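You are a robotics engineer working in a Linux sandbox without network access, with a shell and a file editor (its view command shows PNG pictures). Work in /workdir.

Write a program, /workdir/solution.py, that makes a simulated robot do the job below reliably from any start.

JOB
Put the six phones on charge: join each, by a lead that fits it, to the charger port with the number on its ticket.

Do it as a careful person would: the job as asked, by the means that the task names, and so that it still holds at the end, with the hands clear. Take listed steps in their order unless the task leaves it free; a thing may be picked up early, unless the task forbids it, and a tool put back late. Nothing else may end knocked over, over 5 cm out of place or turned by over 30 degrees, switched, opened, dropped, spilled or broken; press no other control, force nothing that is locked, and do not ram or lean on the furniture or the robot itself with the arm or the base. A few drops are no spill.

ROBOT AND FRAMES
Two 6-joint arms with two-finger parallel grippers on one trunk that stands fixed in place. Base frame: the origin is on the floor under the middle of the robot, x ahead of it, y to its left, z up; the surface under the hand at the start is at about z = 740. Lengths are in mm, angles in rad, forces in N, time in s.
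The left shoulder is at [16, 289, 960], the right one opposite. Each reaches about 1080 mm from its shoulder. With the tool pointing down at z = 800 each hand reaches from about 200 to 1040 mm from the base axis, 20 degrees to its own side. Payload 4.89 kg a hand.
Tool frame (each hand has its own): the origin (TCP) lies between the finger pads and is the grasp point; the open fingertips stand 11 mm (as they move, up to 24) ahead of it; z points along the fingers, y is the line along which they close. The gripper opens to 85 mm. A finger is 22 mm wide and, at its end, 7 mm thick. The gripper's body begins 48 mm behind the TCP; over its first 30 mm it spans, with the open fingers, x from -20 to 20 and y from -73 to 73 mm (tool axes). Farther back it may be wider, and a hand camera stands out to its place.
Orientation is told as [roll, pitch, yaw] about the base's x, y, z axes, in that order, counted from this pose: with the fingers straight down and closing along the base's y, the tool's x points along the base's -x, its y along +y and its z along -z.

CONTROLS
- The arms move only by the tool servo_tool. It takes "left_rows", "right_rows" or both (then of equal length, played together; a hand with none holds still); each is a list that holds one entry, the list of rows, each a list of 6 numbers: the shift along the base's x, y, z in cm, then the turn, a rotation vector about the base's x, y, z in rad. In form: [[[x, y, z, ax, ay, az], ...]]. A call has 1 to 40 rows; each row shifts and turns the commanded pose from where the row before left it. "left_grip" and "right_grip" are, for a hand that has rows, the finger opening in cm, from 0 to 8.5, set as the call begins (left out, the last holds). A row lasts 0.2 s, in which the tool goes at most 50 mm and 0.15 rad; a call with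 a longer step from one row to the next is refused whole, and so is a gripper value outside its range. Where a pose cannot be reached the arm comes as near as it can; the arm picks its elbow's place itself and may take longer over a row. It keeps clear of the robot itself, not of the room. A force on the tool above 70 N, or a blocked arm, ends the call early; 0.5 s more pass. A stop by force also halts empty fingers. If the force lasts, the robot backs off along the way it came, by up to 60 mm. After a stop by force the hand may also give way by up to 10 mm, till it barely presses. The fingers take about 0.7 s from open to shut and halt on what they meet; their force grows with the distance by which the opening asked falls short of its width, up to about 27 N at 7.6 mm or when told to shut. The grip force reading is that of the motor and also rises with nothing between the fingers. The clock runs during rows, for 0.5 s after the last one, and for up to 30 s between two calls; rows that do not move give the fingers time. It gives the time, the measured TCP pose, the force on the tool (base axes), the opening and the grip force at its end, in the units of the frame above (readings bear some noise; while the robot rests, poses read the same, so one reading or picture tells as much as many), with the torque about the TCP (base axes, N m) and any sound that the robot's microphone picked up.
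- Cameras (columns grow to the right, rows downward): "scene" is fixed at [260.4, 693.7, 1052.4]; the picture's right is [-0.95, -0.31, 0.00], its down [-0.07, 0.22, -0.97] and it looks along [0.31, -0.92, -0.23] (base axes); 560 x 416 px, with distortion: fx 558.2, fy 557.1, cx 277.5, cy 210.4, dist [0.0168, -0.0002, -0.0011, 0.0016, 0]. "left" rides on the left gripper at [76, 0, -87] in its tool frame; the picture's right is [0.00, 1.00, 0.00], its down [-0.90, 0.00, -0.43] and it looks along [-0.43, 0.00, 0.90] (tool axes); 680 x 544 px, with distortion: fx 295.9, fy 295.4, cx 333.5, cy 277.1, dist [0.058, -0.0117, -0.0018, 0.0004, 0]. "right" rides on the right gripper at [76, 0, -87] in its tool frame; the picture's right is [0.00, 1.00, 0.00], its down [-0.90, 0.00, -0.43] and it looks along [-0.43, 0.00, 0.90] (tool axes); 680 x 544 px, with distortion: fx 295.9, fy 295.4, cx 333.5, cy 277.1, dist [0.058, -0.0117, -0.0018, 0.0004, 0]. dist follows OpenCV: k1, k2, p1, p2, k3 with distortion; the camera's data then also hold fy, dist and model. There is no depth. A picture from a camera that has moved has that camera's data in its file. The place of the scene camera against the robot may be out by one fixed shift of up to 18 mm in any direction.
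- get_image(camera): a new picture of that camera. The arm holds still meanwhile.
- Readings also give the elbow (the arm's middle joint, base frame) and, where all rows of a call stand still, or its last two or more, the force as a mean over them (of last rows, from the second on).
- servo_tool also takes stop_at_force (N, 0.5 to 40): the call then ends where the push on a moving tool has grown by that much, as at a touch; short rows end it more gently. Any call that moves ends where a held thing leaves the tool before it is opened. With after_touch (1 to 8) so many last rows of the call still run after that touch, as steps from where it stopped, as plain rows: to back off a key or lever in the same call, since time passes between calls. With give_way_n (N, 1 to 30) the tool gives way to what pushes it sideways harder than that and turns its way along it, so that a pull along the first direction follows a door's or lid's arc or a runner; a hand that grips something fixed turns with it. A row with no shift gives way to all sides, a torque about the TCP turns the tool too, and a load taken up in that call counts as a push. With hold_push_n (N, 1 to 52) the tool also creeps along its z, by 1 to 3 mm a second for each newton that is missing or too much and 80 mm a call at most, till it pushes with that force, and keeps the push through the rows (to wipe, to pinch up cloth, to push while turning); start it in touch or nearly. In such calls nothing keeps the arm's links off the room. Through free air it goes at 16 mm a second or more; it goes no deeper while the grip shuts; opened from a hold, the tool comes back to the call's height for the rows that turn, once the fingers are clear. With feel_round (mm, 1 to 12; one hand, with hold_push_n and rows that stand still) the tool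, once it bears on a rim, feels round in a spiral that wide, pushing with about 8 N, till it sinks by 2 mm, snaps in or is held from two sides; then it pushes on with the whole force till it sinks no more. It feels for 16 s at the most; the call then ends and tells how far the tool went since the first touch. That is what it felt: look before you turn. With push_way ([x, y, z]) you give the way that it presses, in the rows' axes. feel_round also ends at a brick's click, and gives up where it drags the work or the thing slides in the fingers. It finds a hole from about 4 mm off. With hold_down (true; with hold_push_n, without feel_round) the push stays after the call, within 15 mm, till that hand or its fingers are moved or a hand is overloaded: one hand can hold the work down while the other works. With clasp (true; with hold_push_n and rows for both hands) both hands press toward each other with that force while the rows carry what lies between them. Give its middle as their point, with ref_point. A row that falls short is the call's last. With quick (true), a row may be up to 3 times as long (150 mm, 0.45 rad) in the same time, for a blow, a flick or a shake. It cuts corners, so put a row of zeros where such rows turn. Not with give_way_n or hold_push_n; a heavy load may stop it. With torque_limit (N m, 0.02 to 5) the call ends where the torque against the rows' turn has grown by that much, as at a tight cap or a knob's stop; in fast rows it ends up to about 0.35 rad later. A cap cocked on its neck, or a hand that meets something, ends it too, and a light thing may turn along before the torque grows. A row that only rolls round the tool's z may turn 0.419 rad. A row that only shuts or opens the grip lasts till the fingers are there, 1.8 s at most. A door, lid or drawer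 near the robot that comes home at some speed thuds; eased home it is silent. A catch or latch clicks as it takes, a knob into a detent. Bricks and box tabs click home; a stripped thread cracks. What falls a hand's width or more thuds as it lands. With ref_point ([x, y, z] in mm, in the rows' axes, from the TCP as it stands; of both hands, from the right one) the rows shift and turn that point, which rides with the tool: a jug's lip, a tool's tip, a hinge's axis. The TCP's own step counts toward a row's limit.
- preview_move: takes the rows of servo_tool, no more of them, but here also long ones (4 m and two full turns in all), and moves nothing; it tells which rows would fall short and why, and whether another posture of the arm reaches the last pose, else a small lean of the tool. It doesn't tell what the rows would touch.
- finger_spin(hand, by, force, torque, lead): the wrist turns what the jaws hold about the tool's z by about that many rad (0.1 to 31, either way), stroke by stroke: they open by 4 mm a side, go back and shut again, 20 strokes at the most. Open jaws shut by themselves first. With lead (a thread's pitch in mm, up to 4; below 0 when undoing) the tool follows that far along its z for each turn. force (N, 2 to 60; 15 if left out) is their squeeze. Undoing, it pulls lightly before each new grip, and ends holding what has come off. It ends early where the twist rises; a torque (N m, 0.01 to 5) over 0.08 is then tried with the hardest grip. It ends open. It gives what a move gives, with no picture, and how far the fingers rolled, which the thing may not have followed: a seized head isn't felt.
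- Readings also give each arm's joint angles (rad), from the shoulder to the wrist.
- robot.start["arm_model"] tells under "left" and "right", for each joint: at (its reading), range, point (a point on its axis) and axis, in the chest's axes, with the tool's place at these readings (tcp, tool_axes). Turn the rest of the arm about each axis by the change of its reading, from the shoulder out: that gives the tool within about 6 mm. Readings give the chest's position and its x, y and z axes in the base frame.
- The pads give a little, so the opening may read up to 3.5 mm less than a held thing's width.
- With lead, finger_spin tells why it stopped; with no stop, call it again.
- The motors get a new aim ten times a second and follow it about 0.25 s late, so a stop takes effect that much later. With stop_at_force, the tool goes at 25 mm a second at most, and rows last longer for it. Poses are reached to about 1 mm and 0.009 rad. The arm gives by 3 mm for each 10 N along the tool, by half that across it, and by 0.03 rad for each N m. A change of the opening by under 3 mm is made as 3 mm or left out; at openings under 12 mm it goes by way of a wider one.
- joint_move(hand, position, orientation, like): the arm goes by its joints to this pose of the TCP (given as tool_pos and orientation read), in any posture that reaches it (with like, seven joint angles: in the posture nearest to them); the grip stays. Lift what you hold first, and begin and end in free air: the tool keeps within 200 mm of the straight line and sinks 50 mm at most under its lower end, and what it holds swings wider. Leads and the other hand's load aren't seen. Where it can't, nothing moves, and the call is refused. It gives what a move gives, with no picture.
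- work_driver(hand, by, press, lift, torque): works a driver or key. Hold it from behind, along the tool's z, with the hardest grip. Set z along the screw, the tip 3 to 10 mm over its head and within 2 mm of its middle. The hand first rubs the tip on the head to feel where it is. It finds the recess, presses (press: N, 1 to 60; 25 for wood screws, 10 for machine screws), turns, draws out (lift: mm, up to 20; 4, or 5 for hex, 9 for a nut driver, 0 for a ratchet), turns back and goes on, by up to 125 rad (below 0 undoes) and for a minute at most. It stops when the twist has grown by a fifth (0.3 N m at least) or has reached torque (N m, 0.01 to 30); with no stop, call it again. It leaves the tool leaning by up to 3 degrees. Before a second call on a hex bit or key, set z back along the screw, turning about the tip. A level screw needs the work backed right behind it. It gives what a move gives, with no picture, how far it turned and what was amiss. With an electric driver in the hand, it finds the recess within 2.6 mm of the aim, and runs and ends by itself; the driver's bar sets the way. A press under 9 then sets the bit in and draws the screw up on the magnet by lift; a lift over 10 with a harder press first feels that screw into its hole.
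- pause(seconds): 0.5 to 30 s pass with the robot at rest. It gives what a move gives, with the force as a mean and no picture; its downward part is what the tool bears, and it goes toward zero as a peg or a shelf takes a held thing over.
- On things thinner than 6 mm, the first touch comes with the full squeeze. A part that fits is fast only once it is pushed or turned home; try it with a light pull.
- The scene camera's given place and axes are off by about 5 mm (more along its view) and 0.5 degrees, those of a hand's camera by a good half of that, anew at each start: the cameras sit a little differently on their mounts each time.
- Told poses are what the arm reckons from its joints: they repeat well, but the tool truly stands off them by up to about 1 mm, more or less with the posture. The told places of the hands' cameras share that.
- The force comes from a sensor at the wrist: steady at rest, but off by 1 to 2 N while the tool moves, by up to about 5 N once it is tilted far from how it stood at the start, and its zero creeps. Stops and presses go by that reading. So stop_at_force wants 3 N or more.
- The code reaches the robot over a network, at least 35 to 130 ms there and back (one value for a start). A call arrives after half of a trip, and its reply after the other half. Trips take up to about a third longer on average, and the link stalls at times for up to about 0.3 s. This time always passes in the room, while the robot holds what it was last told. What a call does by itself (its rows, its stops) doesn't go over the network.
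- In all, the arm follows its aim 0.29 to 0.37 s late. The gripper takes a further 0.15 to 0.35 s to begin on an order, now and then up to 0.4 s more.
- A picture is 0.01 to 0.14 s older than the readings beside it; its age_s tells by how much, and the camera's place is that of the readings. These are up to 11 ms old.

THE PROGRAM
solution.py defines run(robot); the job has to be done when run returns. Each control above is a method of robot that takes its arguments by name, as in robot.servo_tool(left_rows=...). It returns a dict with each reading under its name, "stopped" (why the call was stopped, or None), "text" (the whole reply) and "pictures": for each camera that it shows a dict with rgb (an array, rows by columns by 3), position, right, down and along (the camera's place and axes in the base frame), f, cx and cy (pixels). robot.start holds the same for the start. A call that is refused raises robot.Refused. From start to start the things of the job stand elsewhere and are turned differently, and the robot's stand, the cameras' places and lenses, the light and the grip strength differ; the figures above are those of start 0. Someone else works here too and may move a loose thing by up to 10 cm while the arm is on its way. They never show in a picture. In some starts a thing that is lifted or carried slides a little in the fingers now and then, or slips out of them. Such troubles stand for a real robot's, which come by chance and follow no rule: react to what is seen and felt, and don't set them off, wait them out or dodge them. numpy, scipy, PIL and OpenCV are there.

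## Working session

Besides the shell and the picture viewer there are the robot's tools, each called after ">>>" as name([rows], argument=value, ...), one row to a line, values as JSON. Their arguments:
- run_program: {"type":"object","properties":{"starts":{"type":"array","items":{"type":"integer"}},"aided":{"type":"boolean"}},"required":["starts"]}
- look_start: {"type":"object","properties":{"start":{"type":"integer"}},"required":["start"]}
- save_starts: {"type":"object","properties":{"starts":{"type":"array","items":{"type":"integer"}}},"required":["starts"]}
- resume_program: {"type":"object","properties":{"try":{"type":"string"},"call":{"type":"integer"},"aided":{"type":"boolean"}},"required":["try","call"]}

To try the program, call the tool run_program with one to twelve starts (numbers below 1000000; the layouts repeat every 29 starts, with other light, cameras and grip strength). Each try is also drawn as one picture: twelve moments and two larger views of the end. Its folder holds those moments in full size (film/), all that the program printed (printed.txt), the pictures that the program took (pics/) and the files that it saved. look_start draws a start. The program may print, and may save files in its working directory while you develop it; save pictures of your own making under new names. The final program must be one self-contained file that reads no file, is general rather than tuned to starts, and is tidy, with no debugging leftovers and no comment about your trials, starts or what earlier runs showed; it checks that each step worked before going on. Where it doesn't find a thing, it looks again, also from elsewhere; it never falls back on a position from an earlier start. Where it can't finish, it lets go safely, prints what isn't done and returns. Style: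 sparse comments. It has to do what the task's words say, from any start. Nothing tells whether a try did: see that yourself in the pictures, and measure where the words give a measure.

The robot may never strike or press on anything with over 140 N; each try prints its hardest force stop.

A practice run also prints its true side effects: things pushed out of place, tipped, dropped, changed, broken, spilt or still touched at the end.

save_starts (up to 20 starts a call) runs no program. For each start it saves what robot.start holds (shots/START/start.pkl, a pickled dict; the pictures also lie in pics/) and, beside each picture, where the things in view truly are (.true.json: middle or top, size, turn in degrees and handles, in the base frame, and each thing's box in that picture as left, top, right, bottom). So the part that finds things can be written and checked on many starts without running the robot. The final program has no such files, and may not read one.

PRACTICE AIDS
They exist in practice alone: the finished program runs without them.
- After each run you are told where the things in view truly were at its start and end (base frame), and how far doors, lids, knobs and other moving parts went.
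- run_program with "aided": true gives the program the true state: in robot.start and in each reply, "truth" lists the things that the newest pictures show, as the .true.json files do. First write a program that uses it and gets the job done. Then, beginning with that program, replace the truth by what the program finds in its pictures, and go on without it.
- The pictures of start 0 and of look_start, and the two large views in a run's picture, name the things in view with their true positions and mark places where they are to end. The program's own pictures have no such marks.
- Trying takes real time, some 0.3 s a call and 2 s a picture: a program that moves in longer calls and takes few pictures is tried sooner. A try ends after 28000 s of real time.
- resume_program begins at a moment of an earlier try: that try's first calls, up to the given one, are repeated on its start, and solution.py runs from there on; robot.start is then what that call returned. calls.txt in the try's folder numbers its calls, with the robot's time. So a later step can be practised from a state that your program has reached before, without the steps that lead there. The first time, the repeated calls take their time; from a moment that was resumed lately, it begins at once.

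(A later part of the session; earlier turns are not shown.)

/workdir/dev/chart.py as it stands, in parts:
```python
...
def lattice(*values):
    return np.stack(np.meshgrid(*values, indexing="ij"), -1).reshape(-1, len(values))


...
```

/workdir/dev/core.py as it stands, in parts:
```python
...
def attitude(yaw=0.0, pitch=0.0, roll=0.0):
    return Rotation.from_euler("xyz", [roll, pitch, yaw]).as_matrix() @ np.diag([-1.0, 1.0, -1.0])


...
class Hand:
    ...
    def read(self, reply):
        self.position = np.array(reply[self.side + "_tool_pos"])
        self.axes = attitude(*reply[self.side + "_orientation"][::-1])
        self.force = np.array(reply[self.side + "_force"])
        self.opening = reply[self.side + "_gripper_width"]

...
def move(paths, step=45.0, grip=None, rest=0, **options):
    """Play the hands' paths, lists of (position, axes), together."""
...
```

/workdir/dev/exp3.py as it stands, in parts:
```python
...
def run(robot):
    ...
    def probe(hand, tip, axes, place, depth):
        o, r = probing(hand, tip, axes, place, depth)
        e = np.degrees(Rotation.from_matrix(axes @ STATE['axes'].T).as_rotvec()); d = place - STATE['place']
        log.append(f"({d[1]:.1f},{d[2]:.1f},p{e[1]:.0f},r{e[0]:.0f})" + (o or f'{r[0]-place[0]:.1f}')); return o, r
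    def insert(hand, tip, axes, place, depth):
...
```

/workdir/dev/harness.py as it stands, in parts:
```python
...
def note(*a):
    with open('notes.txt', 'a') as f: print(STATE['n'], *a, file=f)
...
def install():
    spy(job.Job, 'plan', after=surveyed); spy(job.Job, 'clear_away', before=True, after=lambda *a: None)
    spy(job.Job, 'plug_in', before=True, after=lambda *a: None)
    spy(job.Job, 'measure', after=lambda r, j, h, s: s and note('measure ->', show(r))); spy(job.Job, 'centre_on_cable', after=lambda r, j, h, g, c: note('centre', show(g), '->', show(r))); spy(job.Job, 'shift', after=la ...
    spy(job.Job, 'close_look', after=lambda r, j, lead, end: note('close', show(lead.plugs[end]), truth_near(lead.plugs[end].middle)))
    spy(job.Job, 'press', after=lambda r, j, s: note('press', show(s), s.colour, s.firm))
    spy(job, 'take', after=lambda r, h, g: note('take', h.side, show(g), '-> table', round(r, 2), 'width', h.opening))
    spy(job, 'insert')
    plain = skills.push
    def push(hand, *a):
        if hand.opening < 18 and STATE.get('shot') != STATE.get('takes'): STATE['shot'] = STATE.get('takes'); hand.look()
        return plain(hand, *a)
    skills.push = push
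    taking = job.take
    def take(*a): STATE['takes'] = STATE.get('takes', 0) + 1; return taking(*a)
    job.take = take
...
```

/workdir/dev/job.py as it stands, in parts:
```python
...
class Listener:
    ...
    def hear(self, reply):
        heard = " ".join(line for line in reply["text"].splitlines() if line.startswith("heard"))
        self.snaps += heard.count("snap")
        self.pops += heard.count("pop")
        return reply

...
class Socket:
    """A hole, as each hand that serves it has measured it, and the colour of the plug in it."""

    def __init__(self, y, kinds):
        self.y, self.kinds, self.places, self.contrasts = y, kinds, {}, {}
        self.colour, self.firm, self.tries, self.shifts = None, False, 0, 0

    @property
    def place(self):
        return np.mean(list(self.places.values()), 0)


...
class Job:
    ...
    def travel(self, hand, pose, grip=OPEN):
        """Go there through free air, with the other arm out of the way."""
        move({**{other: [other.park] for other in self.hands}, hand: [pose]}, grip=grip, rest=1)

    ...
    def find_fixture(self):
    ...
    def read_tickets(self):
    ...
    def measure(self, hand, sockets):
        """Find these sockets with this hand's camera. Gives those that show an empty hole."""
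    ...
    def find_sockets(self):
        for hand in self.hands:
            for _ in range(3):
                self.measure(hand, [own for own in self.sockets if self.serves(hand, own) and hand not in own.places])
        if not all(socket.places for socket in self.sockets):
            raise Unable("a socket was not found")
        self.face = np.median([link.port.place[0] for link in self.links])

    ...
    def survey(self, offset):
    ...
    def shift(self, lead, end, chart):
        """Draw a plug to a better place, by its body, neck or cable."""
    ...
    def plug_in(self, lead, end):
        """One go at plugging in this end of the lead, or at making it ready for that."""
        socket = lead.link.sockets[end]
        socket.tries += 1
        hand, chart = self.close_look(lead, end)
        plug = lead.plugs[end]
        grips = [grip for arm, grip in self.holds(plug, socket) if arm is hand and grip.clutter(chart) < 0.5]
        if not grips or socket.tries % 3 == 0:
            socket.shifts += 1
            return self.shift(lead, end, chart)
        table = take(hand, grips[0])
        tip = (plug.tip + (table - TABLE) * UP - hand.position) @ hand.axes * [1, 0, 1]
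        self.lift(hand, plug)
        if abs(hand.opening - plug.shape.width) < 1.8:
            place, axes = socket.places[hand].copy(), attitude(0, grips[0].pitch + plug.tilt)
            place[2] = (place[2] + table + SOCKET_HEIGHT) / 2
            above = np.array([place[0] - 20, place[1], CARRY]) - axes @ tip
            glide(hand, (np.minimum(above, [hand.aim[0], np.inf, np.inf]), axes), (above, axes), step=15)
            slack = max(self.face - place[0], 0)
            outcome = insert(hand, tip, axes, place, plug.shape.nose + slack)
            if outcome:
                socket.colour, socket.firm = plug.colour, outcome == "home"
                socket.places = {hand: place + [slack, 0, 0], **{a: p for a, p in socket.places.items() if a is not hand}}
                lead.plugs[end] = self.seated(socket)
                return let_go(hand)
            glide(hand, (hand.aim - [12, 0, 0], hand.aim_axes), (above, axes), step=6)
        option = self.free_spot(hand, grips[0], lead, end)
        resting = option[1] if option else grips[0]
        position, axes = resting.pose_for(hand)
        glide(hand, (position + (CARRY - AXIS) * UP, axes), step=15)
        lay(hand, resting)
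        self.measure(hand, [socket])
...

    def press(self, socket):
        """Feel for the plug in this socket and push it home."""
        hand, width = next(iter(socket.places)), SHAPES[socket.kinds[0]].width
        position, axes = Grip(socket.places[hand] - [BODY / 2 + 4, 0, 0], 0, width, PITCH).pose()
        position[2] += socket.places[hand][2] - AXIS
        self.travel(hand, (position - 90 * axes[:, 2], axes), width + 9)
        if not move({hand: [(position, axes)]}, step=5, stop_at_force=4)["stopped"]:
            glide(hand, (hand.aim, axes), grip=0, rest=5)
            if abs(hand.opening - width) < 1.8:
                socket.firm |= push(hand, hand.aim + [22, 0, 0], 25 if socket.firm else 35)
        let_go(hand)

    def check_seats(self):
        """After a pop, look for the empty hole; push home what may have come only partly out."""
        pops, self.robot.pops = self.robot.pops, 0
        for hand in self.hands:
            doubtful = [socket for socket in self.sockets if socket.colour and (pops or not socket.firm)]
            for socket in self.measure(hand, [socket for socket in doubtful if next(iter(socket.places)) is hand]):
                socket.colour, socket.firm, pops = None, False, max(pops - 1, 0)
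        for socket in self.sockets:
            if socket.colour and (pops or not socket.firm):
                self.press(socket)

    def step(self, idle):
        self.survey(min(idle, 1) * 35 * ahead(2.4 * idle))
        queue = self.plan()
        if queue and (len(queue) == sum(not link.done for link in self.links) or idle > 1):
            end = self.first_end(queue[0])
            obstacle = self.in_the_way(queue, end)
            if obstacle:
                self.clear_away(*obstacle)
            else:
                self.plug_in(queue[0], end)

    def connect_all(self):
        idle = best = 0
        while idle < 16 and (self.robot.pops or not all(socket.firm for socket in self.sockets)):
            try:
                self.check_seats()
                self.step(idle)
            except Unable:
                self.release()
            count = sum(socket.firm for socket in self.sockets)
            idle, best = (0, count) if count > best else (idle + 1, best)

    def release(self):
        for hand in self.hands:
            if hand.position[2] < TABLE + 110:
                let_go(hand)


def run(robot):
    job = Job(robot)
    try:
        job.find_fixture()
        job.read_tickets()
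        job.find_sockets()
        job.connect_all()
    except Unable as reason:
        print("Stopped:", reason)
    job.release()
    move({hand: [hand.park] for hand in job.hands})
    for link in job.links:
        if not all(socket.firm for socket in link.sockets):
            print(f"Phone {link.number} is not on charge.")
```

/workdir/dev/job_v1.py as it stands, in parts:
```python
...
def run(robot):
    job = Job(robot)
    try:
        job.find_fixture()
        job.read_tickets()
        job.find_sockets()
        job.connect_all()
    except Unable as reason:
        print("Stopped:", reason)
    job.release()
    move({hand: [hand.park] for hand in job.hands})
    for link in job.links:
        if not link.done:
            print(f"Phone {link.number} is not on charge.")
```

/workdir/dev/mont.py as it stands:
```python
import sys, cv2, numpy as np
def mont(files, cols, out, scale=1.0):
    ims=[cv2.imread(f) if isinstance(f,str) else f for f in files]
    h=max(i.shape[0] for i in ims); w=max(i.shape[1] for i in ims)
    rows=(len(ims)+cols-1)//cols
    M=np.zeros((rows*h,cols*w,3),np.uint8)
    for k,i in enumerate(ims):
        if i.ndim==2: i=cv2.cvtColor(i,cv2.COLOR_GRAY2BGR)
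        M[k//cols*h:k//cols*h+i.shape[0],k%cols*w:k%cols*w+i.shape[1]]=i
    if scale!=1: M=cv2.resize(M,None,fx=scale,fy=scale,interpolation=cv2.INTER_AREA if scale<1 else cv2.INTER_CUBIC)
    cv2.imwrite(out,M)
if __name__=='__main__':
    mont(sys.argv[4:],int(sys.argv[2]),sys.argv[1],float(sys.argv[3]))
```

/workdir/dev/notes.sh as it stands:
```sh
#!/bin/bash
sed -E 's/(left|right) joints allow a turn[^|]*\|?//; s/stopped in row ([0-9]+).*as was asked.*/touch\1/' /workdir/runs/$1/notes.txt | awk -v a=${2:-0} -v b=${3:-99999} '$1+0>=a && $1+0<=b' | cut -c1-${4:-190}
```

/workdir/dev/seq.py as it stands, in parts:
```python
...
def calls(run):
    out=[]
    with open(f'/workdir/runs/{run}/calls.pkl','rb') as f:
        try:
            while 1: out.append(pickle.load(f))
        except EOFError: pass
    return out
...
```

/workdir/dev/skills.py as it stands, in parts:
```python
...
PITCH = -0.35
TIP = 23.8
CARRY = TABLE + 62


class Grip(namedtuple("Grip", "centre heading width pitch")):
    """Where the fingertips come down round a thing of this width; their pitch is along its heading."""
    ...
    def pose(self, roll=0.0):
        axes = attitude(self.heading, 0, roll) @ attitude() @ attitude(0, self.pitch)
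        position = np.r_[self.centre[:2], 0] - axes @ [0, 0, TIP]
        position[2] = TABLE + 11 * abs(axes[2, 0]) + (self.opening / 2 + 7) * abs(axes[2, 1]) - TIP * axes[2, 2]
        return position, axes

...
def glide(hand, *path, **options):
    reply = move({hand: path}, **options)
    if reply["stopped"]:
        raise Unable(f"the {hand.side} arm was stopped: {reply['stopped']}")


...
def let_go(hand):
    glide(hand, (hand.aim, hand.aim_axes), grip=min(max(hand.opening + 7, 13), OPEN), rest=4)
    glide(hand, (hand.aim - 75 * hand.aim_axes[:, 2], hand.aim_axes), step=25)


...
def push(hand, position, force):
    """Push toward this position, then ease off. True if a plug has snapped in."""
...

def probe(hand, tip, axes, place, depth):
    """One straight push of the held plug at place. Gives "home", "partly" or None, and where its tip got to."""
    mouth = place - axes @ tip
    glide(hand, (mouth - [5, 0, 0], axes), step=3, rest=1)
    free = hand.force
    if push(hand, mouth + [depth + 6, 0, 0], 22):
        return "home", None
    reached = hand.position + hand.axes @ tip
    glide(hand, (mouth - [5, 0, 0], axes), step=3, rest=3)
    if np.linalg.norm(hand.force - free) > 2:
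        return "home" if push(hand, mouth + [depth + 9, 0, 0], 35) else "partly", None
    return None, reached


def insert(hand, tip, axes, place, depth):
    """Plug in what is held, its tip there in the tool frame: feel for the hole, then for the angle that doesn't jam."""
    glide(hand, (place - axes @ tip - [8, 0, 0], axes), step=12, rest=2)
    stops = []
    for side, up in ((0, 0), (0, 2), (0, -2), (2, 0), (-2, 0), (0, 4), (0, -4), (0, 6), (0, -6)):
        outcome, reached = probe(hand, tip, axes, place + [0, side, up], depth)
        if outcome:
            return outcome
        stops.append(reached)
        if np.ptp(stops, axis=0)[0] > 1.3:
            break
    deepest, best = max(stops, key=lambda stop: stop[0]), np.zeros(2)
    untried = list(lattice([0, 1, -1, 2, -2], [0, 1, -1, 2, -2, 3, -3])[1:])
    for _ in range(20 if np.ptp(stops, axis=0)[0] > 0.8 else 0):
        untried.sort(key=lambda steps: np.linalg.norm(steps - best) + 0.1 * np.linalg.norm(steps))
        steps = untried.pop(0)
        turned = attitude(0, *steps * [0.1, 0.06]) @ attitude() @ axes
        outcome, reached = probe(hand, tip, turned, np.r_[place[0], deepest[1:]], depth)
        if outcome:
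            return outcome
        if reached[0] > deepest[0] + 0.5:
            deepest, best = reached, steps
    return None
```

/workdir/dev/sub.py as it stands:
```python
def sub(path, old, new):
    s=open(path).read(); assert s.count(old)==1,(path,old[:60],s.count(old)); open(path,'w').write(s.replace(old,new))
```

```bash
cd /workdir/dev; python - <<'E'
from seq import *
for run in('022_start22','022_start56'):
    C={c[0]:c for c in calls(run)}
    for l in open(f'/workdir/runs/{run}/notes.txt'):
        if 'INJ' in l and 'partly' in l:
            n=int(l.split()[0]); print(run,n)
            for m in range(n-6,n+1):
                _,name,k,r=C[m]
                if name!='servo_tool': continue
                s='left' if 'left_rows' in k else 'right'
                print('  ',m,k.get('stop_at_force',''),r[s+'_tool_pos'],r[s+'_force'],r[s+'_gripper_width'],bool(r['stopped']),[x for x in r['text'].split('\n') if 'heard' in x])
E
grep -A12 "INJ 12 partly" ../runs/022_start22/notes.txt | cut -c1-150 | grep -v "^[0-9]* *link" | tail -8;  grep -A14 "INJ 16 partly" ../runs/022_start56/notes.txt | cut -c1-150| grep -v "^[0-9]* *link" | tail -8
```

```text
022_start22 180
   174  [845.1, -265.8, 800.0] [0.7, 0.8, -0.6] 12.8 False []
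   175  [844.9, -267.3, 800.9] [-0.4, 0.4, -2.5] 12.8 False []
   176 22 [859.0, -267.1, 801.4] [-19.5, -0.5, 2.1] 12.4 False []
   177  [858.3, -267.3, 801.0] [-0.4, 0.3, -1.4] 12.4 False []
   178  [845.7, -267.1, 801.0] [1.1, -0.2, -1.3] 12.4 False []
   179 35 [859.8, -267.1, 801.8] [-19.8, -0.6, 3.4] 12.4 False []
   180  [857.8, -267.2, 801.7] [1.0, 0.2, -1.4] 12.4 False []
022_start22 275
   269  [838.4, -350.9, 799.8] [0.2, 0.3, -1.3] 8.8 False []
   270  [841.7, -351.0, 799.2] [-1.3, 0.1, -1.3] 8.8 False []
   272 22 [852.5, -350.6, 799.8] [-4.6, 0.3, -0.8] 8.8 True []
   273  [842.3, -351.6, 799.3] [1.2, 0.1, -0.9] 8.8 False []
   274 35 [860.0, -351.0, 797.2] [-30.8, 1.8, 1.1] 8.8 False []
   275  [859.1, -351.7, 796.5] [0.7, 1.1, -2.2] 8.8 False []
022_start56 200
   195 22 [650.0, -52.6, 793.4] [0.2, 0.5, 0.5] 16.0 True []
   196  [645.9, -53.3, 793.9] [0.9, 0.0, -0.2] 16.0 False []
   197  [645.7, -52.5, 795.7] [0.3, 0.6, 0.7] 16.0 False []
   198 22 [651.9, -53.1, 796.4] [-0.7, -0.2, 1.6] 16.0 True []
   199  [645.6, -53.4, 794.7] [0.5, -0.6, -0.9] 16.0 False []
   200 35 [652.3, -53.0, 796.1] [-4.0, -1.6, 2.4] 16.0 True []
180 INJ 12 partly 3 (-0.5,0.9,p1,r-5)4.4 (-0.5,2.9,p1,r-5)6.5 (-0.3,4.2,p1,r-1)partly
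189 measure -> ([flat r[ 877.6 -267.8  771.7]])
195 survey 10 plugs cpu 35 order 3:m40 6:m40 4:m40 2:m40 5:m40
195 plug_in <-  lead3(<w.flat 852.8,-263.9 1d s0.84><w.wide 850.0,-186.3 11d s0.81> m40) 1
201 close <w.wide 849.2,-186.3 11d s0.82> TRUE wide  [850.0, -187.0, 744.0] 11d t0
204    . r [ 841.6 -188.1  766.1] F [-0.3  0.3 -0.4] w 24.4 right joints allow a turn about the tool's z of: [3.142, -2.967] | stopped in row 9 (right
206 take right grip([ 849.2 -186.3] 11d w16 p-0.35) -> table 739.97 width 16.0
212    . r [ 856.7 -104.9  794.7] F [-15.4   0.5  -0.9] w 16.0 right joints allow a turn about the tool's z of: [2.793, -3.142] | heard: snap
215 survey 10 plugs cpu 29 order 3:m40 6:m40 4:m40 5:m40 2:m40
215 plug_in <-  lead3(<w.flat 685.6,-217.5 0d s1.00 IN><w.wide 656.3,-58.0 27d s0.72> m40) 1
221 close <w.wide 656.9,-56.9 27d s0.77> TRUE wide  [656.0, -57.0, 744.0] 28d t0
224    . l [646.6 -61.3 766.1] F [-1.4 -0.1  0.6] w 23.5 left joints allow a turn about the tool's z of: [4.014, -1.92] | stopped in row 9 (left hand)
226 take left grip([654.3 -58.3] 27d w16 p-0.35) -> table 739.97 width 16.0
232    . l [647.3 -54.3 791.5] F [-4.3  0.1 -1.8] w 16.0 left joints allow a turn about the tool's z of: [3.491, -2.443] | stopped in row 16 (left han
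235    . l [647.2 -54.  792.7] F [-4.3  0.  -2.9] w 16.0 left joints allow a turn about the tool's z of: [3.491, -2.443] | stopped in row 17 (left han
238    . l [645.  -54.5 790.3] F [-2.7  0.  -1.2] w 16.0 left joints allow a turn about the tool's z of: [3.491, -2.443] | stopped in row 13 (left han
```

```bash
cd /workdir/dev; cat > t11.py <<'E'
import numpy as np
from chart import lattice
rng=np.random.default_rng(0)
def world(e):
    p,r=np.degrees(np.abs(e))
    if (p/3.6)**4+(r/1.5)**4<1: return None
    return min(np.interp(p,[3,5,6,8,12,20],[6,4,2.8,2.3,1.9,1.5]),np.interp(r,[1,1.7,2.5,4,8,12],[6,4.5,3.3,2.3,1.9,1.1]))-0.02*(p+r)+rng.normal()*0.25
def grid(true,steps=(0.1,0.06)):
    best=np.zeros(2); deep=world(true); untried=list(lattice([0,1,-1,2,-2],[0,1,-1,2,-2,3,-3])[1:])
    for n in range(1,31):
        untried.sort(key=lambda s:np.linalg.norm(s-best)+0.1*np.linalg.norm(s)); s=untried.pop(0); d=world(true-s*steps)
        if d is None: return n
        if d>deep+0.5: deep,best=d,s
    return 99
def bayes(true,gain=4,var=0.3,ex=1.0,tol=(0.06,0.025),prior=(0.08,0.05)):
    errors=lattice(np.arange(-0.21,0.22,0.03),np.arange(-0.15,0.16,0.015)); tried,depths=[np.zeros(2)],[world(true)]
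    for n in range(1,31):
        off=np.linalg.norm((errors[:,None]-tried)/tol,axis=2)
        cost=np.linalg.norm(errors/prior,axis=1)+np.var(gain/np.maximum(off,1)-depths,axis=1)*n/var+(20/(1+(off/ex)**6)).sum(1)
        a=errors[cost.argmin()]; d=world(true-a)
        if d is None: return n
        tried.append(a); depths.append(d)
    return 99
T=[t for t in rng.uniform(-1,1,(400,2))*[0.19,0.12] if world(t) is not None]
A=[t for t in np.r_[rng.normal(size=(150,2))*[0.09,0.012],rng.normal(size=(100,2))*[0.03,0.05]] if world(t) is not None]
def show(name,f):
    out=[]
    for S in (T,A):
        n=np.array([f(t) for t in S]); out.append(f'mean {np.minimum(n,30).mean():.1f} >12 {(n>12).mean():.2f} >20 {(n>20).mean():.2f}')
    print(name,*out,sep=' | ')
show('grid',grid)
for gain in (3,4):
  for var in (0.2,0.5):
    for ex in (0.8,1.1):
        show(f'bayes {gain} {var} {ex}',lambda t:bayes(t,gain,var,ex))
E
python t11.py
```

```text
grid | mean 8.2 >12 0.15 >20 0.14 | mean 7.4 >12 0.15 >20 0.15
bayes 3 0.2 0.8 | mean 4.0 >12 0.00 >20 0.00 | mean 2.8 >12 0.00 >20 0.00
bayes 3 0.2 1.1 | mean 3.8 >12 0.00 >20 0.00 | mean 3.3 >12 0.00 >20 0.00
bayes 3 0.5 0.8 | mean 4.1 >12 0.00 >20 0.00 | mean 3.0 >12 0.00 >20 0.00
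bayes 3 0.5 1.1 | mean 3.8 >12 0.00 >20 0.00 | mean 3.7 >12 0.00 >20 0.00
bayes 4 0.2 0.8 | mean 3.7 >12 0.00 >20 0.00 | mean 2.8 >12 0.00 >20 0.00
bayes 4 0.2 1.1 | mean 3.7 >12 0.00 >20 0.00 | mean 3.2 >12 0.00 >20 0.00
bayes 4 0.5 0.8 | mean 3.9 >12 0.00 >20 0.00 | mean 2.8 >12 0.00 >20 0.00
bayes 4 0.5 1.1 | mean 3.9 >12 0.00 >20 0.00 | mean 3.4 >12 0.00 >20 0.00
```

```bash
cd /workdir/dev; python - <<'E'
from sub import sub
s=open('skills.py').read()
i=s.index('def probe(')
s=s[:i]+'''def probe(hand, tip, axes, place, depth):
    """One straight push of the held plug at place. Gives where its tip stuck, or None if it snapped in."""
    mouth = place - axes @ tip
    glide(hand, (mouth - [5, 0, 0], axes), step=3, rest=1)
    for force in (22, 35):
        if push(hand, mouth + [depth + force / 4, 0, 0], force):
            return None
        if hand.position[0] < mouth[0] + depth - 2:
            break
    stop = hand.position + hand.axes @ tip
    glide(hand, (mouth - [5, 0, 0], axes), step=3)
    return stop


def likeliest_angles(tried, depths):
    """The pitch and roll to try next: a plug jams the deeper, the less it is out of line."""
    angles = lattice(np.arange(-0.21, 0.22, 0.03), np.arange(-0.15, 0.16, 0.015))
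    off = np.linalg.norm((angles[:, None] - tried) / PLAY, axis=2)
    misfit = np.var(4 / np.maximum(off, 1) - depths, axis=1) * len(tried) / 0.3
    ruled_out = (20 / (1 + (off / 0.9) ** 6)).sum(1)
    return angles[(misfit + ruled_out + np.linalg.norm(angles / [0.08, 0.05], axis=1)).argmin()]


def insert(hand, tip, axes, place, depth):
    """Feel for the hole with the held plug, then for the angle that doesn't jam. True once it has snapped in."""
    glide(hand, (place - axes @ tip - [8, 0, 0], axes), step=12, rest=2)
    stops = []
    for side, up in ((0, 0), (0, 2), (0, -2), (2, 0), (-2, 0), (0, -4), (0, 4), (0, -6), (0, 6)):
        stops.append(probe(hand, tip, axes, place + [0, side, up], depth))
        if stops[-1] is None:
            return True
        if np.ptp(stops, axis=0)[0] > 1.3:
            break
    if np.ptp(stops, axis=0)[0] < 0.7:
        return False
    tried, stops = [np.zeros(2)], [max(stops, key=lambda stop: stop[0])]
    for _ in range(14):
        depths = [stop[0] for stop in stops]
        tried.append(likeliest_angles(tried, depths))
        turned = attitude(0, *tried[-1]) @ attitude() @ axes
        stops.append(probe(hand, tip, turned, np.r_[place[0], stops[np.argmax(depths)][1:]], depth))
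        if stops[-1] is None:
            return True
    return False
'''
s=s.replace("CARRY = TABLE + 62\n","CARRY = TABLE + 62\nPLAY = (0.06, 0.025)\n")
open('skills.py','w').write(s)
j='job.py'
sub(j,"self.colour, self.firm, self.tries, self.shifts = None, False, 0, 0","self.colour, self.tries, self.shifts = None, 0, 0")
sub(j,'''            outcome = insert(hand, tip, axes, place, plug.shape.nose + slack)
            if outcome:
                socket.colour, socket.firm = plug.colour, outcome == "home"
                socket.places = {hand: place + [slack, 0, 0], **{a: p for a, p in socket.places.items() if a is not hand}}
''','''            if insert(hand, tip, axes, place, plug.shape.nose + slack):
                socket.colour, socket.hand, socket.places[hand] = plug.colour, hand, place + [slack, 0, 0]
''')
sub(j,"self.colour, self.tries, self.shifts = None, 0, 0","self.colour, self.hand, self.tries, self.shifts = None, None, 0, 0")
sub(j,'"""A hole, as each hand that serves it has measured it, and the colour of the plug in it."""','"""A hole as each hand that serves it has measured it; the colour of its plug and the hand that put that in."""')
s=open(j).read()
a,b=s.index("    def press(self"),s.index("    def step(self")
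s=s[:a]+'''    def press(self, socket):
        """Feel for the plug in this socket and push it home. True if it was not home before."""
        hand, width, loose = socket.hand, SHAPES[socket.kinds[0]].width, False
        position, axes = Grip(socket.places[hand] - [BODY / 2 + 4, 0, 0], 0, width, PITCH).pose()
        position[2] += socket.places[hand][2] - AXIS
        self.travel(hand, (position - 90 * axes[:, 2], axes), width + 9)
        if not move({hand: [(position, axes)]}, step=5, stop_at_force=4)["stopped"]:
            glide(hand, (hand.aim, axes), grip=0, rest=5)
            if hand.opening < width / 2:
                socket.colour, loose = None, True
            elif abs(hand.opening - width) < 1.8:
                loose = push(hand, hand.aim + [22, 0, 0], 25)
        let_go(hand)
        return loose

    def check_seats(self):
        """For each pop, look for the empty hole, or else feel for the plug that has come partly out."""
        pops, self.robot.pops = self.robot.pops, 0
        for hand in self.hands if pops else ():
            for socket in self.measure(hand, [own for own in self.sockets if own.colour and own.hand is hand]):
                socket.colour, pops = None, pops - 1
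        for socket in self.sockets:
            if socket.colour and pops > 0:
                pops -= self.press(socket)

'''+s[b:]
open(j,'w').write(s)
sub(j,"not all(socket.firm for socket in self.sockets)):","not all(link.done for link in self.links)):")
sub(j,"count = sum(socket.firm for socket in self.sockets)","count = sum(bool(socket.colour) for socket in self.sockets)")
sub(j,"if not all(socket.firm for socket in link.sockets):","if not link.done:")
sub(j,'''    def step(self, idle):
        self.survey(''','''    def step(self, idle):
        self.check_seats()
        if all(link.done for link in self.links):
            return
        self.survey(''')
sub(j,'''                self.check_seats()
                self.step(idle)''','''                self.step(idle)''')
sub('harness.py',"note('press', show(s), s.colour, s.firm)","note('press', show(s), s.colour, r)")
sub('sumry.py','''if n>8 or w[3]!='home': out[-1]+=f'[{n}{"" if w[3]=="home" else w[3]}@{w[0]}]\'''','''if n>8 or w[3]!='True': out[-1]+=f'[{n}{"" if w[3]=="True" else w[3]}@{w[0]}]\'''')
sub('exp3.py',"o, r = probing(hand, tip, axes, place, depth)","r = probing(hand, tip, axes, place, depth); o = 'home' if r is None else ''")
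sub('exp3.py',"return o, r","return r")
E
grep -n "firm\|next(iter" *.py | grep -v "_v1" | cut -c1-150; python -c "import exp3"; ./notes.sh 020_start19 60 120 200 | grep -v "^[0-9]* *link[12346] " | head -30
```

```text
61 shift -> <b.wide 620.8,103.3 0d s1.00>
67 survey 12 plugs cpu 17 order 1:m29 3:m29 6:m40 4:m40 2:m40 5:m40
67       link5 lead5(<w.flat 743.5,-440.9 36d s0.95><w.wide 712.5,-399.2 36d s1.00> m40)
67 clear_away <-  lead5(<w.flat 743.5,-440.9 36d s0.95><w.wide 712.5,-399.2 36d s1.00> m40) 0
73 close <w.flat 741.8,-440.7 37d s0.88> TRUE round [698.0, -312.0, 744.0] 5d t0
73 shift UNABLE no free hold on the lead
73 clear_away UNABLE no free hold on the lead
81 survey 12 plugs cpu 22 order 1:m29 3:m29 6:m40 4:m40 2:m40 5:m40
81       link5 lead5(<w.flat 743.7,-440.7 36d s0.99><w.wide 712.8,-398.9 36d s1.04> m40)
81 clear_away <-  lead5(<w.flat 743.7,-440.7 36d s0.99><w.wide 712.8,-398.9 36d s1.04> m40) 0
87 close <w.flat 741.6,-440.6 36d s0.86> TRUE round [698.0, -312.0, 744.0] 5d t0
87 shift UNABLE no free hold on the lead
87 clear_away UNABLE no free hold on the lead
95 survey 12 plugs cpu 27 order 1:m31 3:m31 6:m40 4:m40 2:m40 5:m40
95       link5 lead5(<w.flat 743.2,-441.1 36d s1.00><w.wide 712.5,-399.1 36d s1.00> m40)
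95 clear_away <-  lead5(<w.flat 743.2,-441.1 36d s1.00><w.wide 712.5,-399.1 36d s1.00> m40) 0
101 close <w.flat 741.3,-440.4 36d s0.89> TRUE round [698.0, -312.0, 744.0] 5d t0
101 shift UNABLE no free hold on the lead
101 clear_away UNABLE no free hold on the lead
109 survey 12 plugs cpu 32 order 1:m28 3:m28 6:m40 4:m40 2:m40 5:m40
109       link5 lead5(<w.flat 743.6,-441.2 35d s0.97><w.wide 712.5,-399.2 36d s0.99> m40)
109 clear_away <-  lead5(<w.flat 743.6,-441.2 35d s0.97><w.wide 712.5,-399.2 36d s0.99> m40) 1
115 close <w.wide 712.1,-398.5 36d s0.85> TRUE round [698.0, -312.0, 744.0] 5d t0
119    . r [ 712.2 -398.5  764.1] F [ 0.  -0.2  0.2] w 23.9  touch8
```

```bash
cd /workdir/dev; ./notes.sh 020_start19 115 125 200 | grep "shift\|take"; ./notes.sh 020_start19 430 560 150 | grep "shift\|take\|close\|insert" | sed 's/TRUE.*//' | head -30;  python seq.py 020_start19 -520 -120 67 $(ls ../runs/020_start19/state_* | sed 's/.*state_//; s/.pkl//' | sort -n | tail -5 | head -3)
```

```text
121 take right grip([ 712.1 -398.5] 36d w16 p0) -> table 740.3 width 16.0
431 insert -> home
445 close <w.flat 742.1,-437.7 11d s0.84> 
451 take right grip([ 742.1 -437.7] 11d w12 p0) -> table 740.03 width 12.9
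456 shift -> <w.flat 726.1,-389.7 0d s1.00>
468 close <w.flat 728.5,-388.6 21d s0.86> 
476 take right grip([ 693.  -402.7] 27d w5 p0) -> table 740.7 width 3.0
481 shift -> <w.flat 683.1,-383.9 4d s1.00>
493 close <w.flat 684.7,-383.0 15d s0.89> 
501 take right grip([ 648.  -393.2] 16d w5 p0) -> table 740.5 width 3.0
506 shift -> <w.flat 638.2,-391.2 3d s1.00>
518 close <w.flat 638.9,-392.2 4d s0.89> 
523 take right grip([ 638.9 -392.2] 4d w12 p-0.35) -> table 740.27 width 12.5
530 insert -> home
544 close <w.wide 692.0,-332.3 16d s0.88> 
549 take right grip([ 692.  -332.3] 16d w16 p-0.35) -> table 739.97 width 16.0
556 insert -> home
```

View /workdir/out/m1.png

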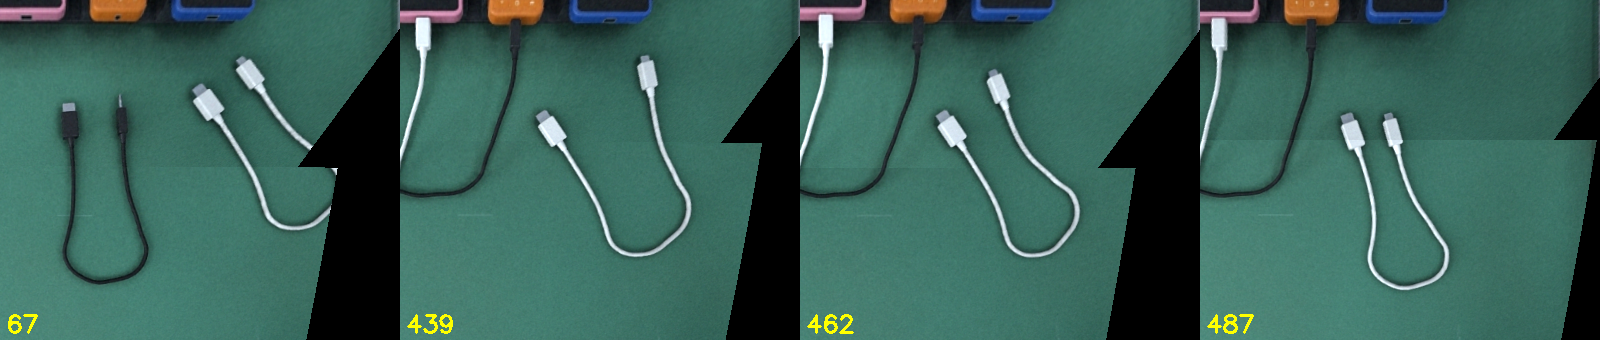

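```bash
cd /workdir/dev; python - <<'E'
from sub import sub
j='job.py'
sub(j,"self.colour, self.hand, self.tries, self.shifts = None, None, 0, 0","self.colour = self.hand = None\n        self.tries = self.shifts = self.misses = 0")
sub(j,'''        if not grips or socket.tries % 3 == 0:
            socket.shifts += 1
            return self.shift(lead, end, chart)
''','''        if not grips or socket.misses > 1:
            socket.shifts, socket.misses = socket.shifts + 1, 0
            return self.shift(lead, end, chart)
        socket.misses += 1
''')
sub(j,"while idle < 16 and","while idle < 30 and")
sub(j,'''    def release(self):
        for hand in self.hands:
            if hand.position[2] < TABLE + 110:
                let_go(hand)
''','''    def release(self):
        for hand in self.hands:
            if hand.position[2] < TABLE + 110:
                let_go(hand)

    def work(self):
        self.find_fixture()
        self.read_tickets()
        self.find_sockets()
        self.connect_all()

    def park(self):
        move({hand: [hand.park] for hand in self.hands})
''')
s=open(j).read(); i=s.index("def run(robot)")
s=s[:i]+'''def run(robot):
    job = Job(robot)
    for stage in (job.work, job.release, job.park):
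        try:
            stage()
        except Unable as reason:
            print("Stopped:", reason)
    for number in sorted(set(range(1, 7)) - {link.number for link in job.links if link.done}):
        print(f"Phone {number} is not on charge.")
'''
open(j,'w').write(s)
E
python -c "import harness"; cat ../solution.py
```

```text
import sys
sys.path.insert(0,'/workdir/dev')
from harness import run
```

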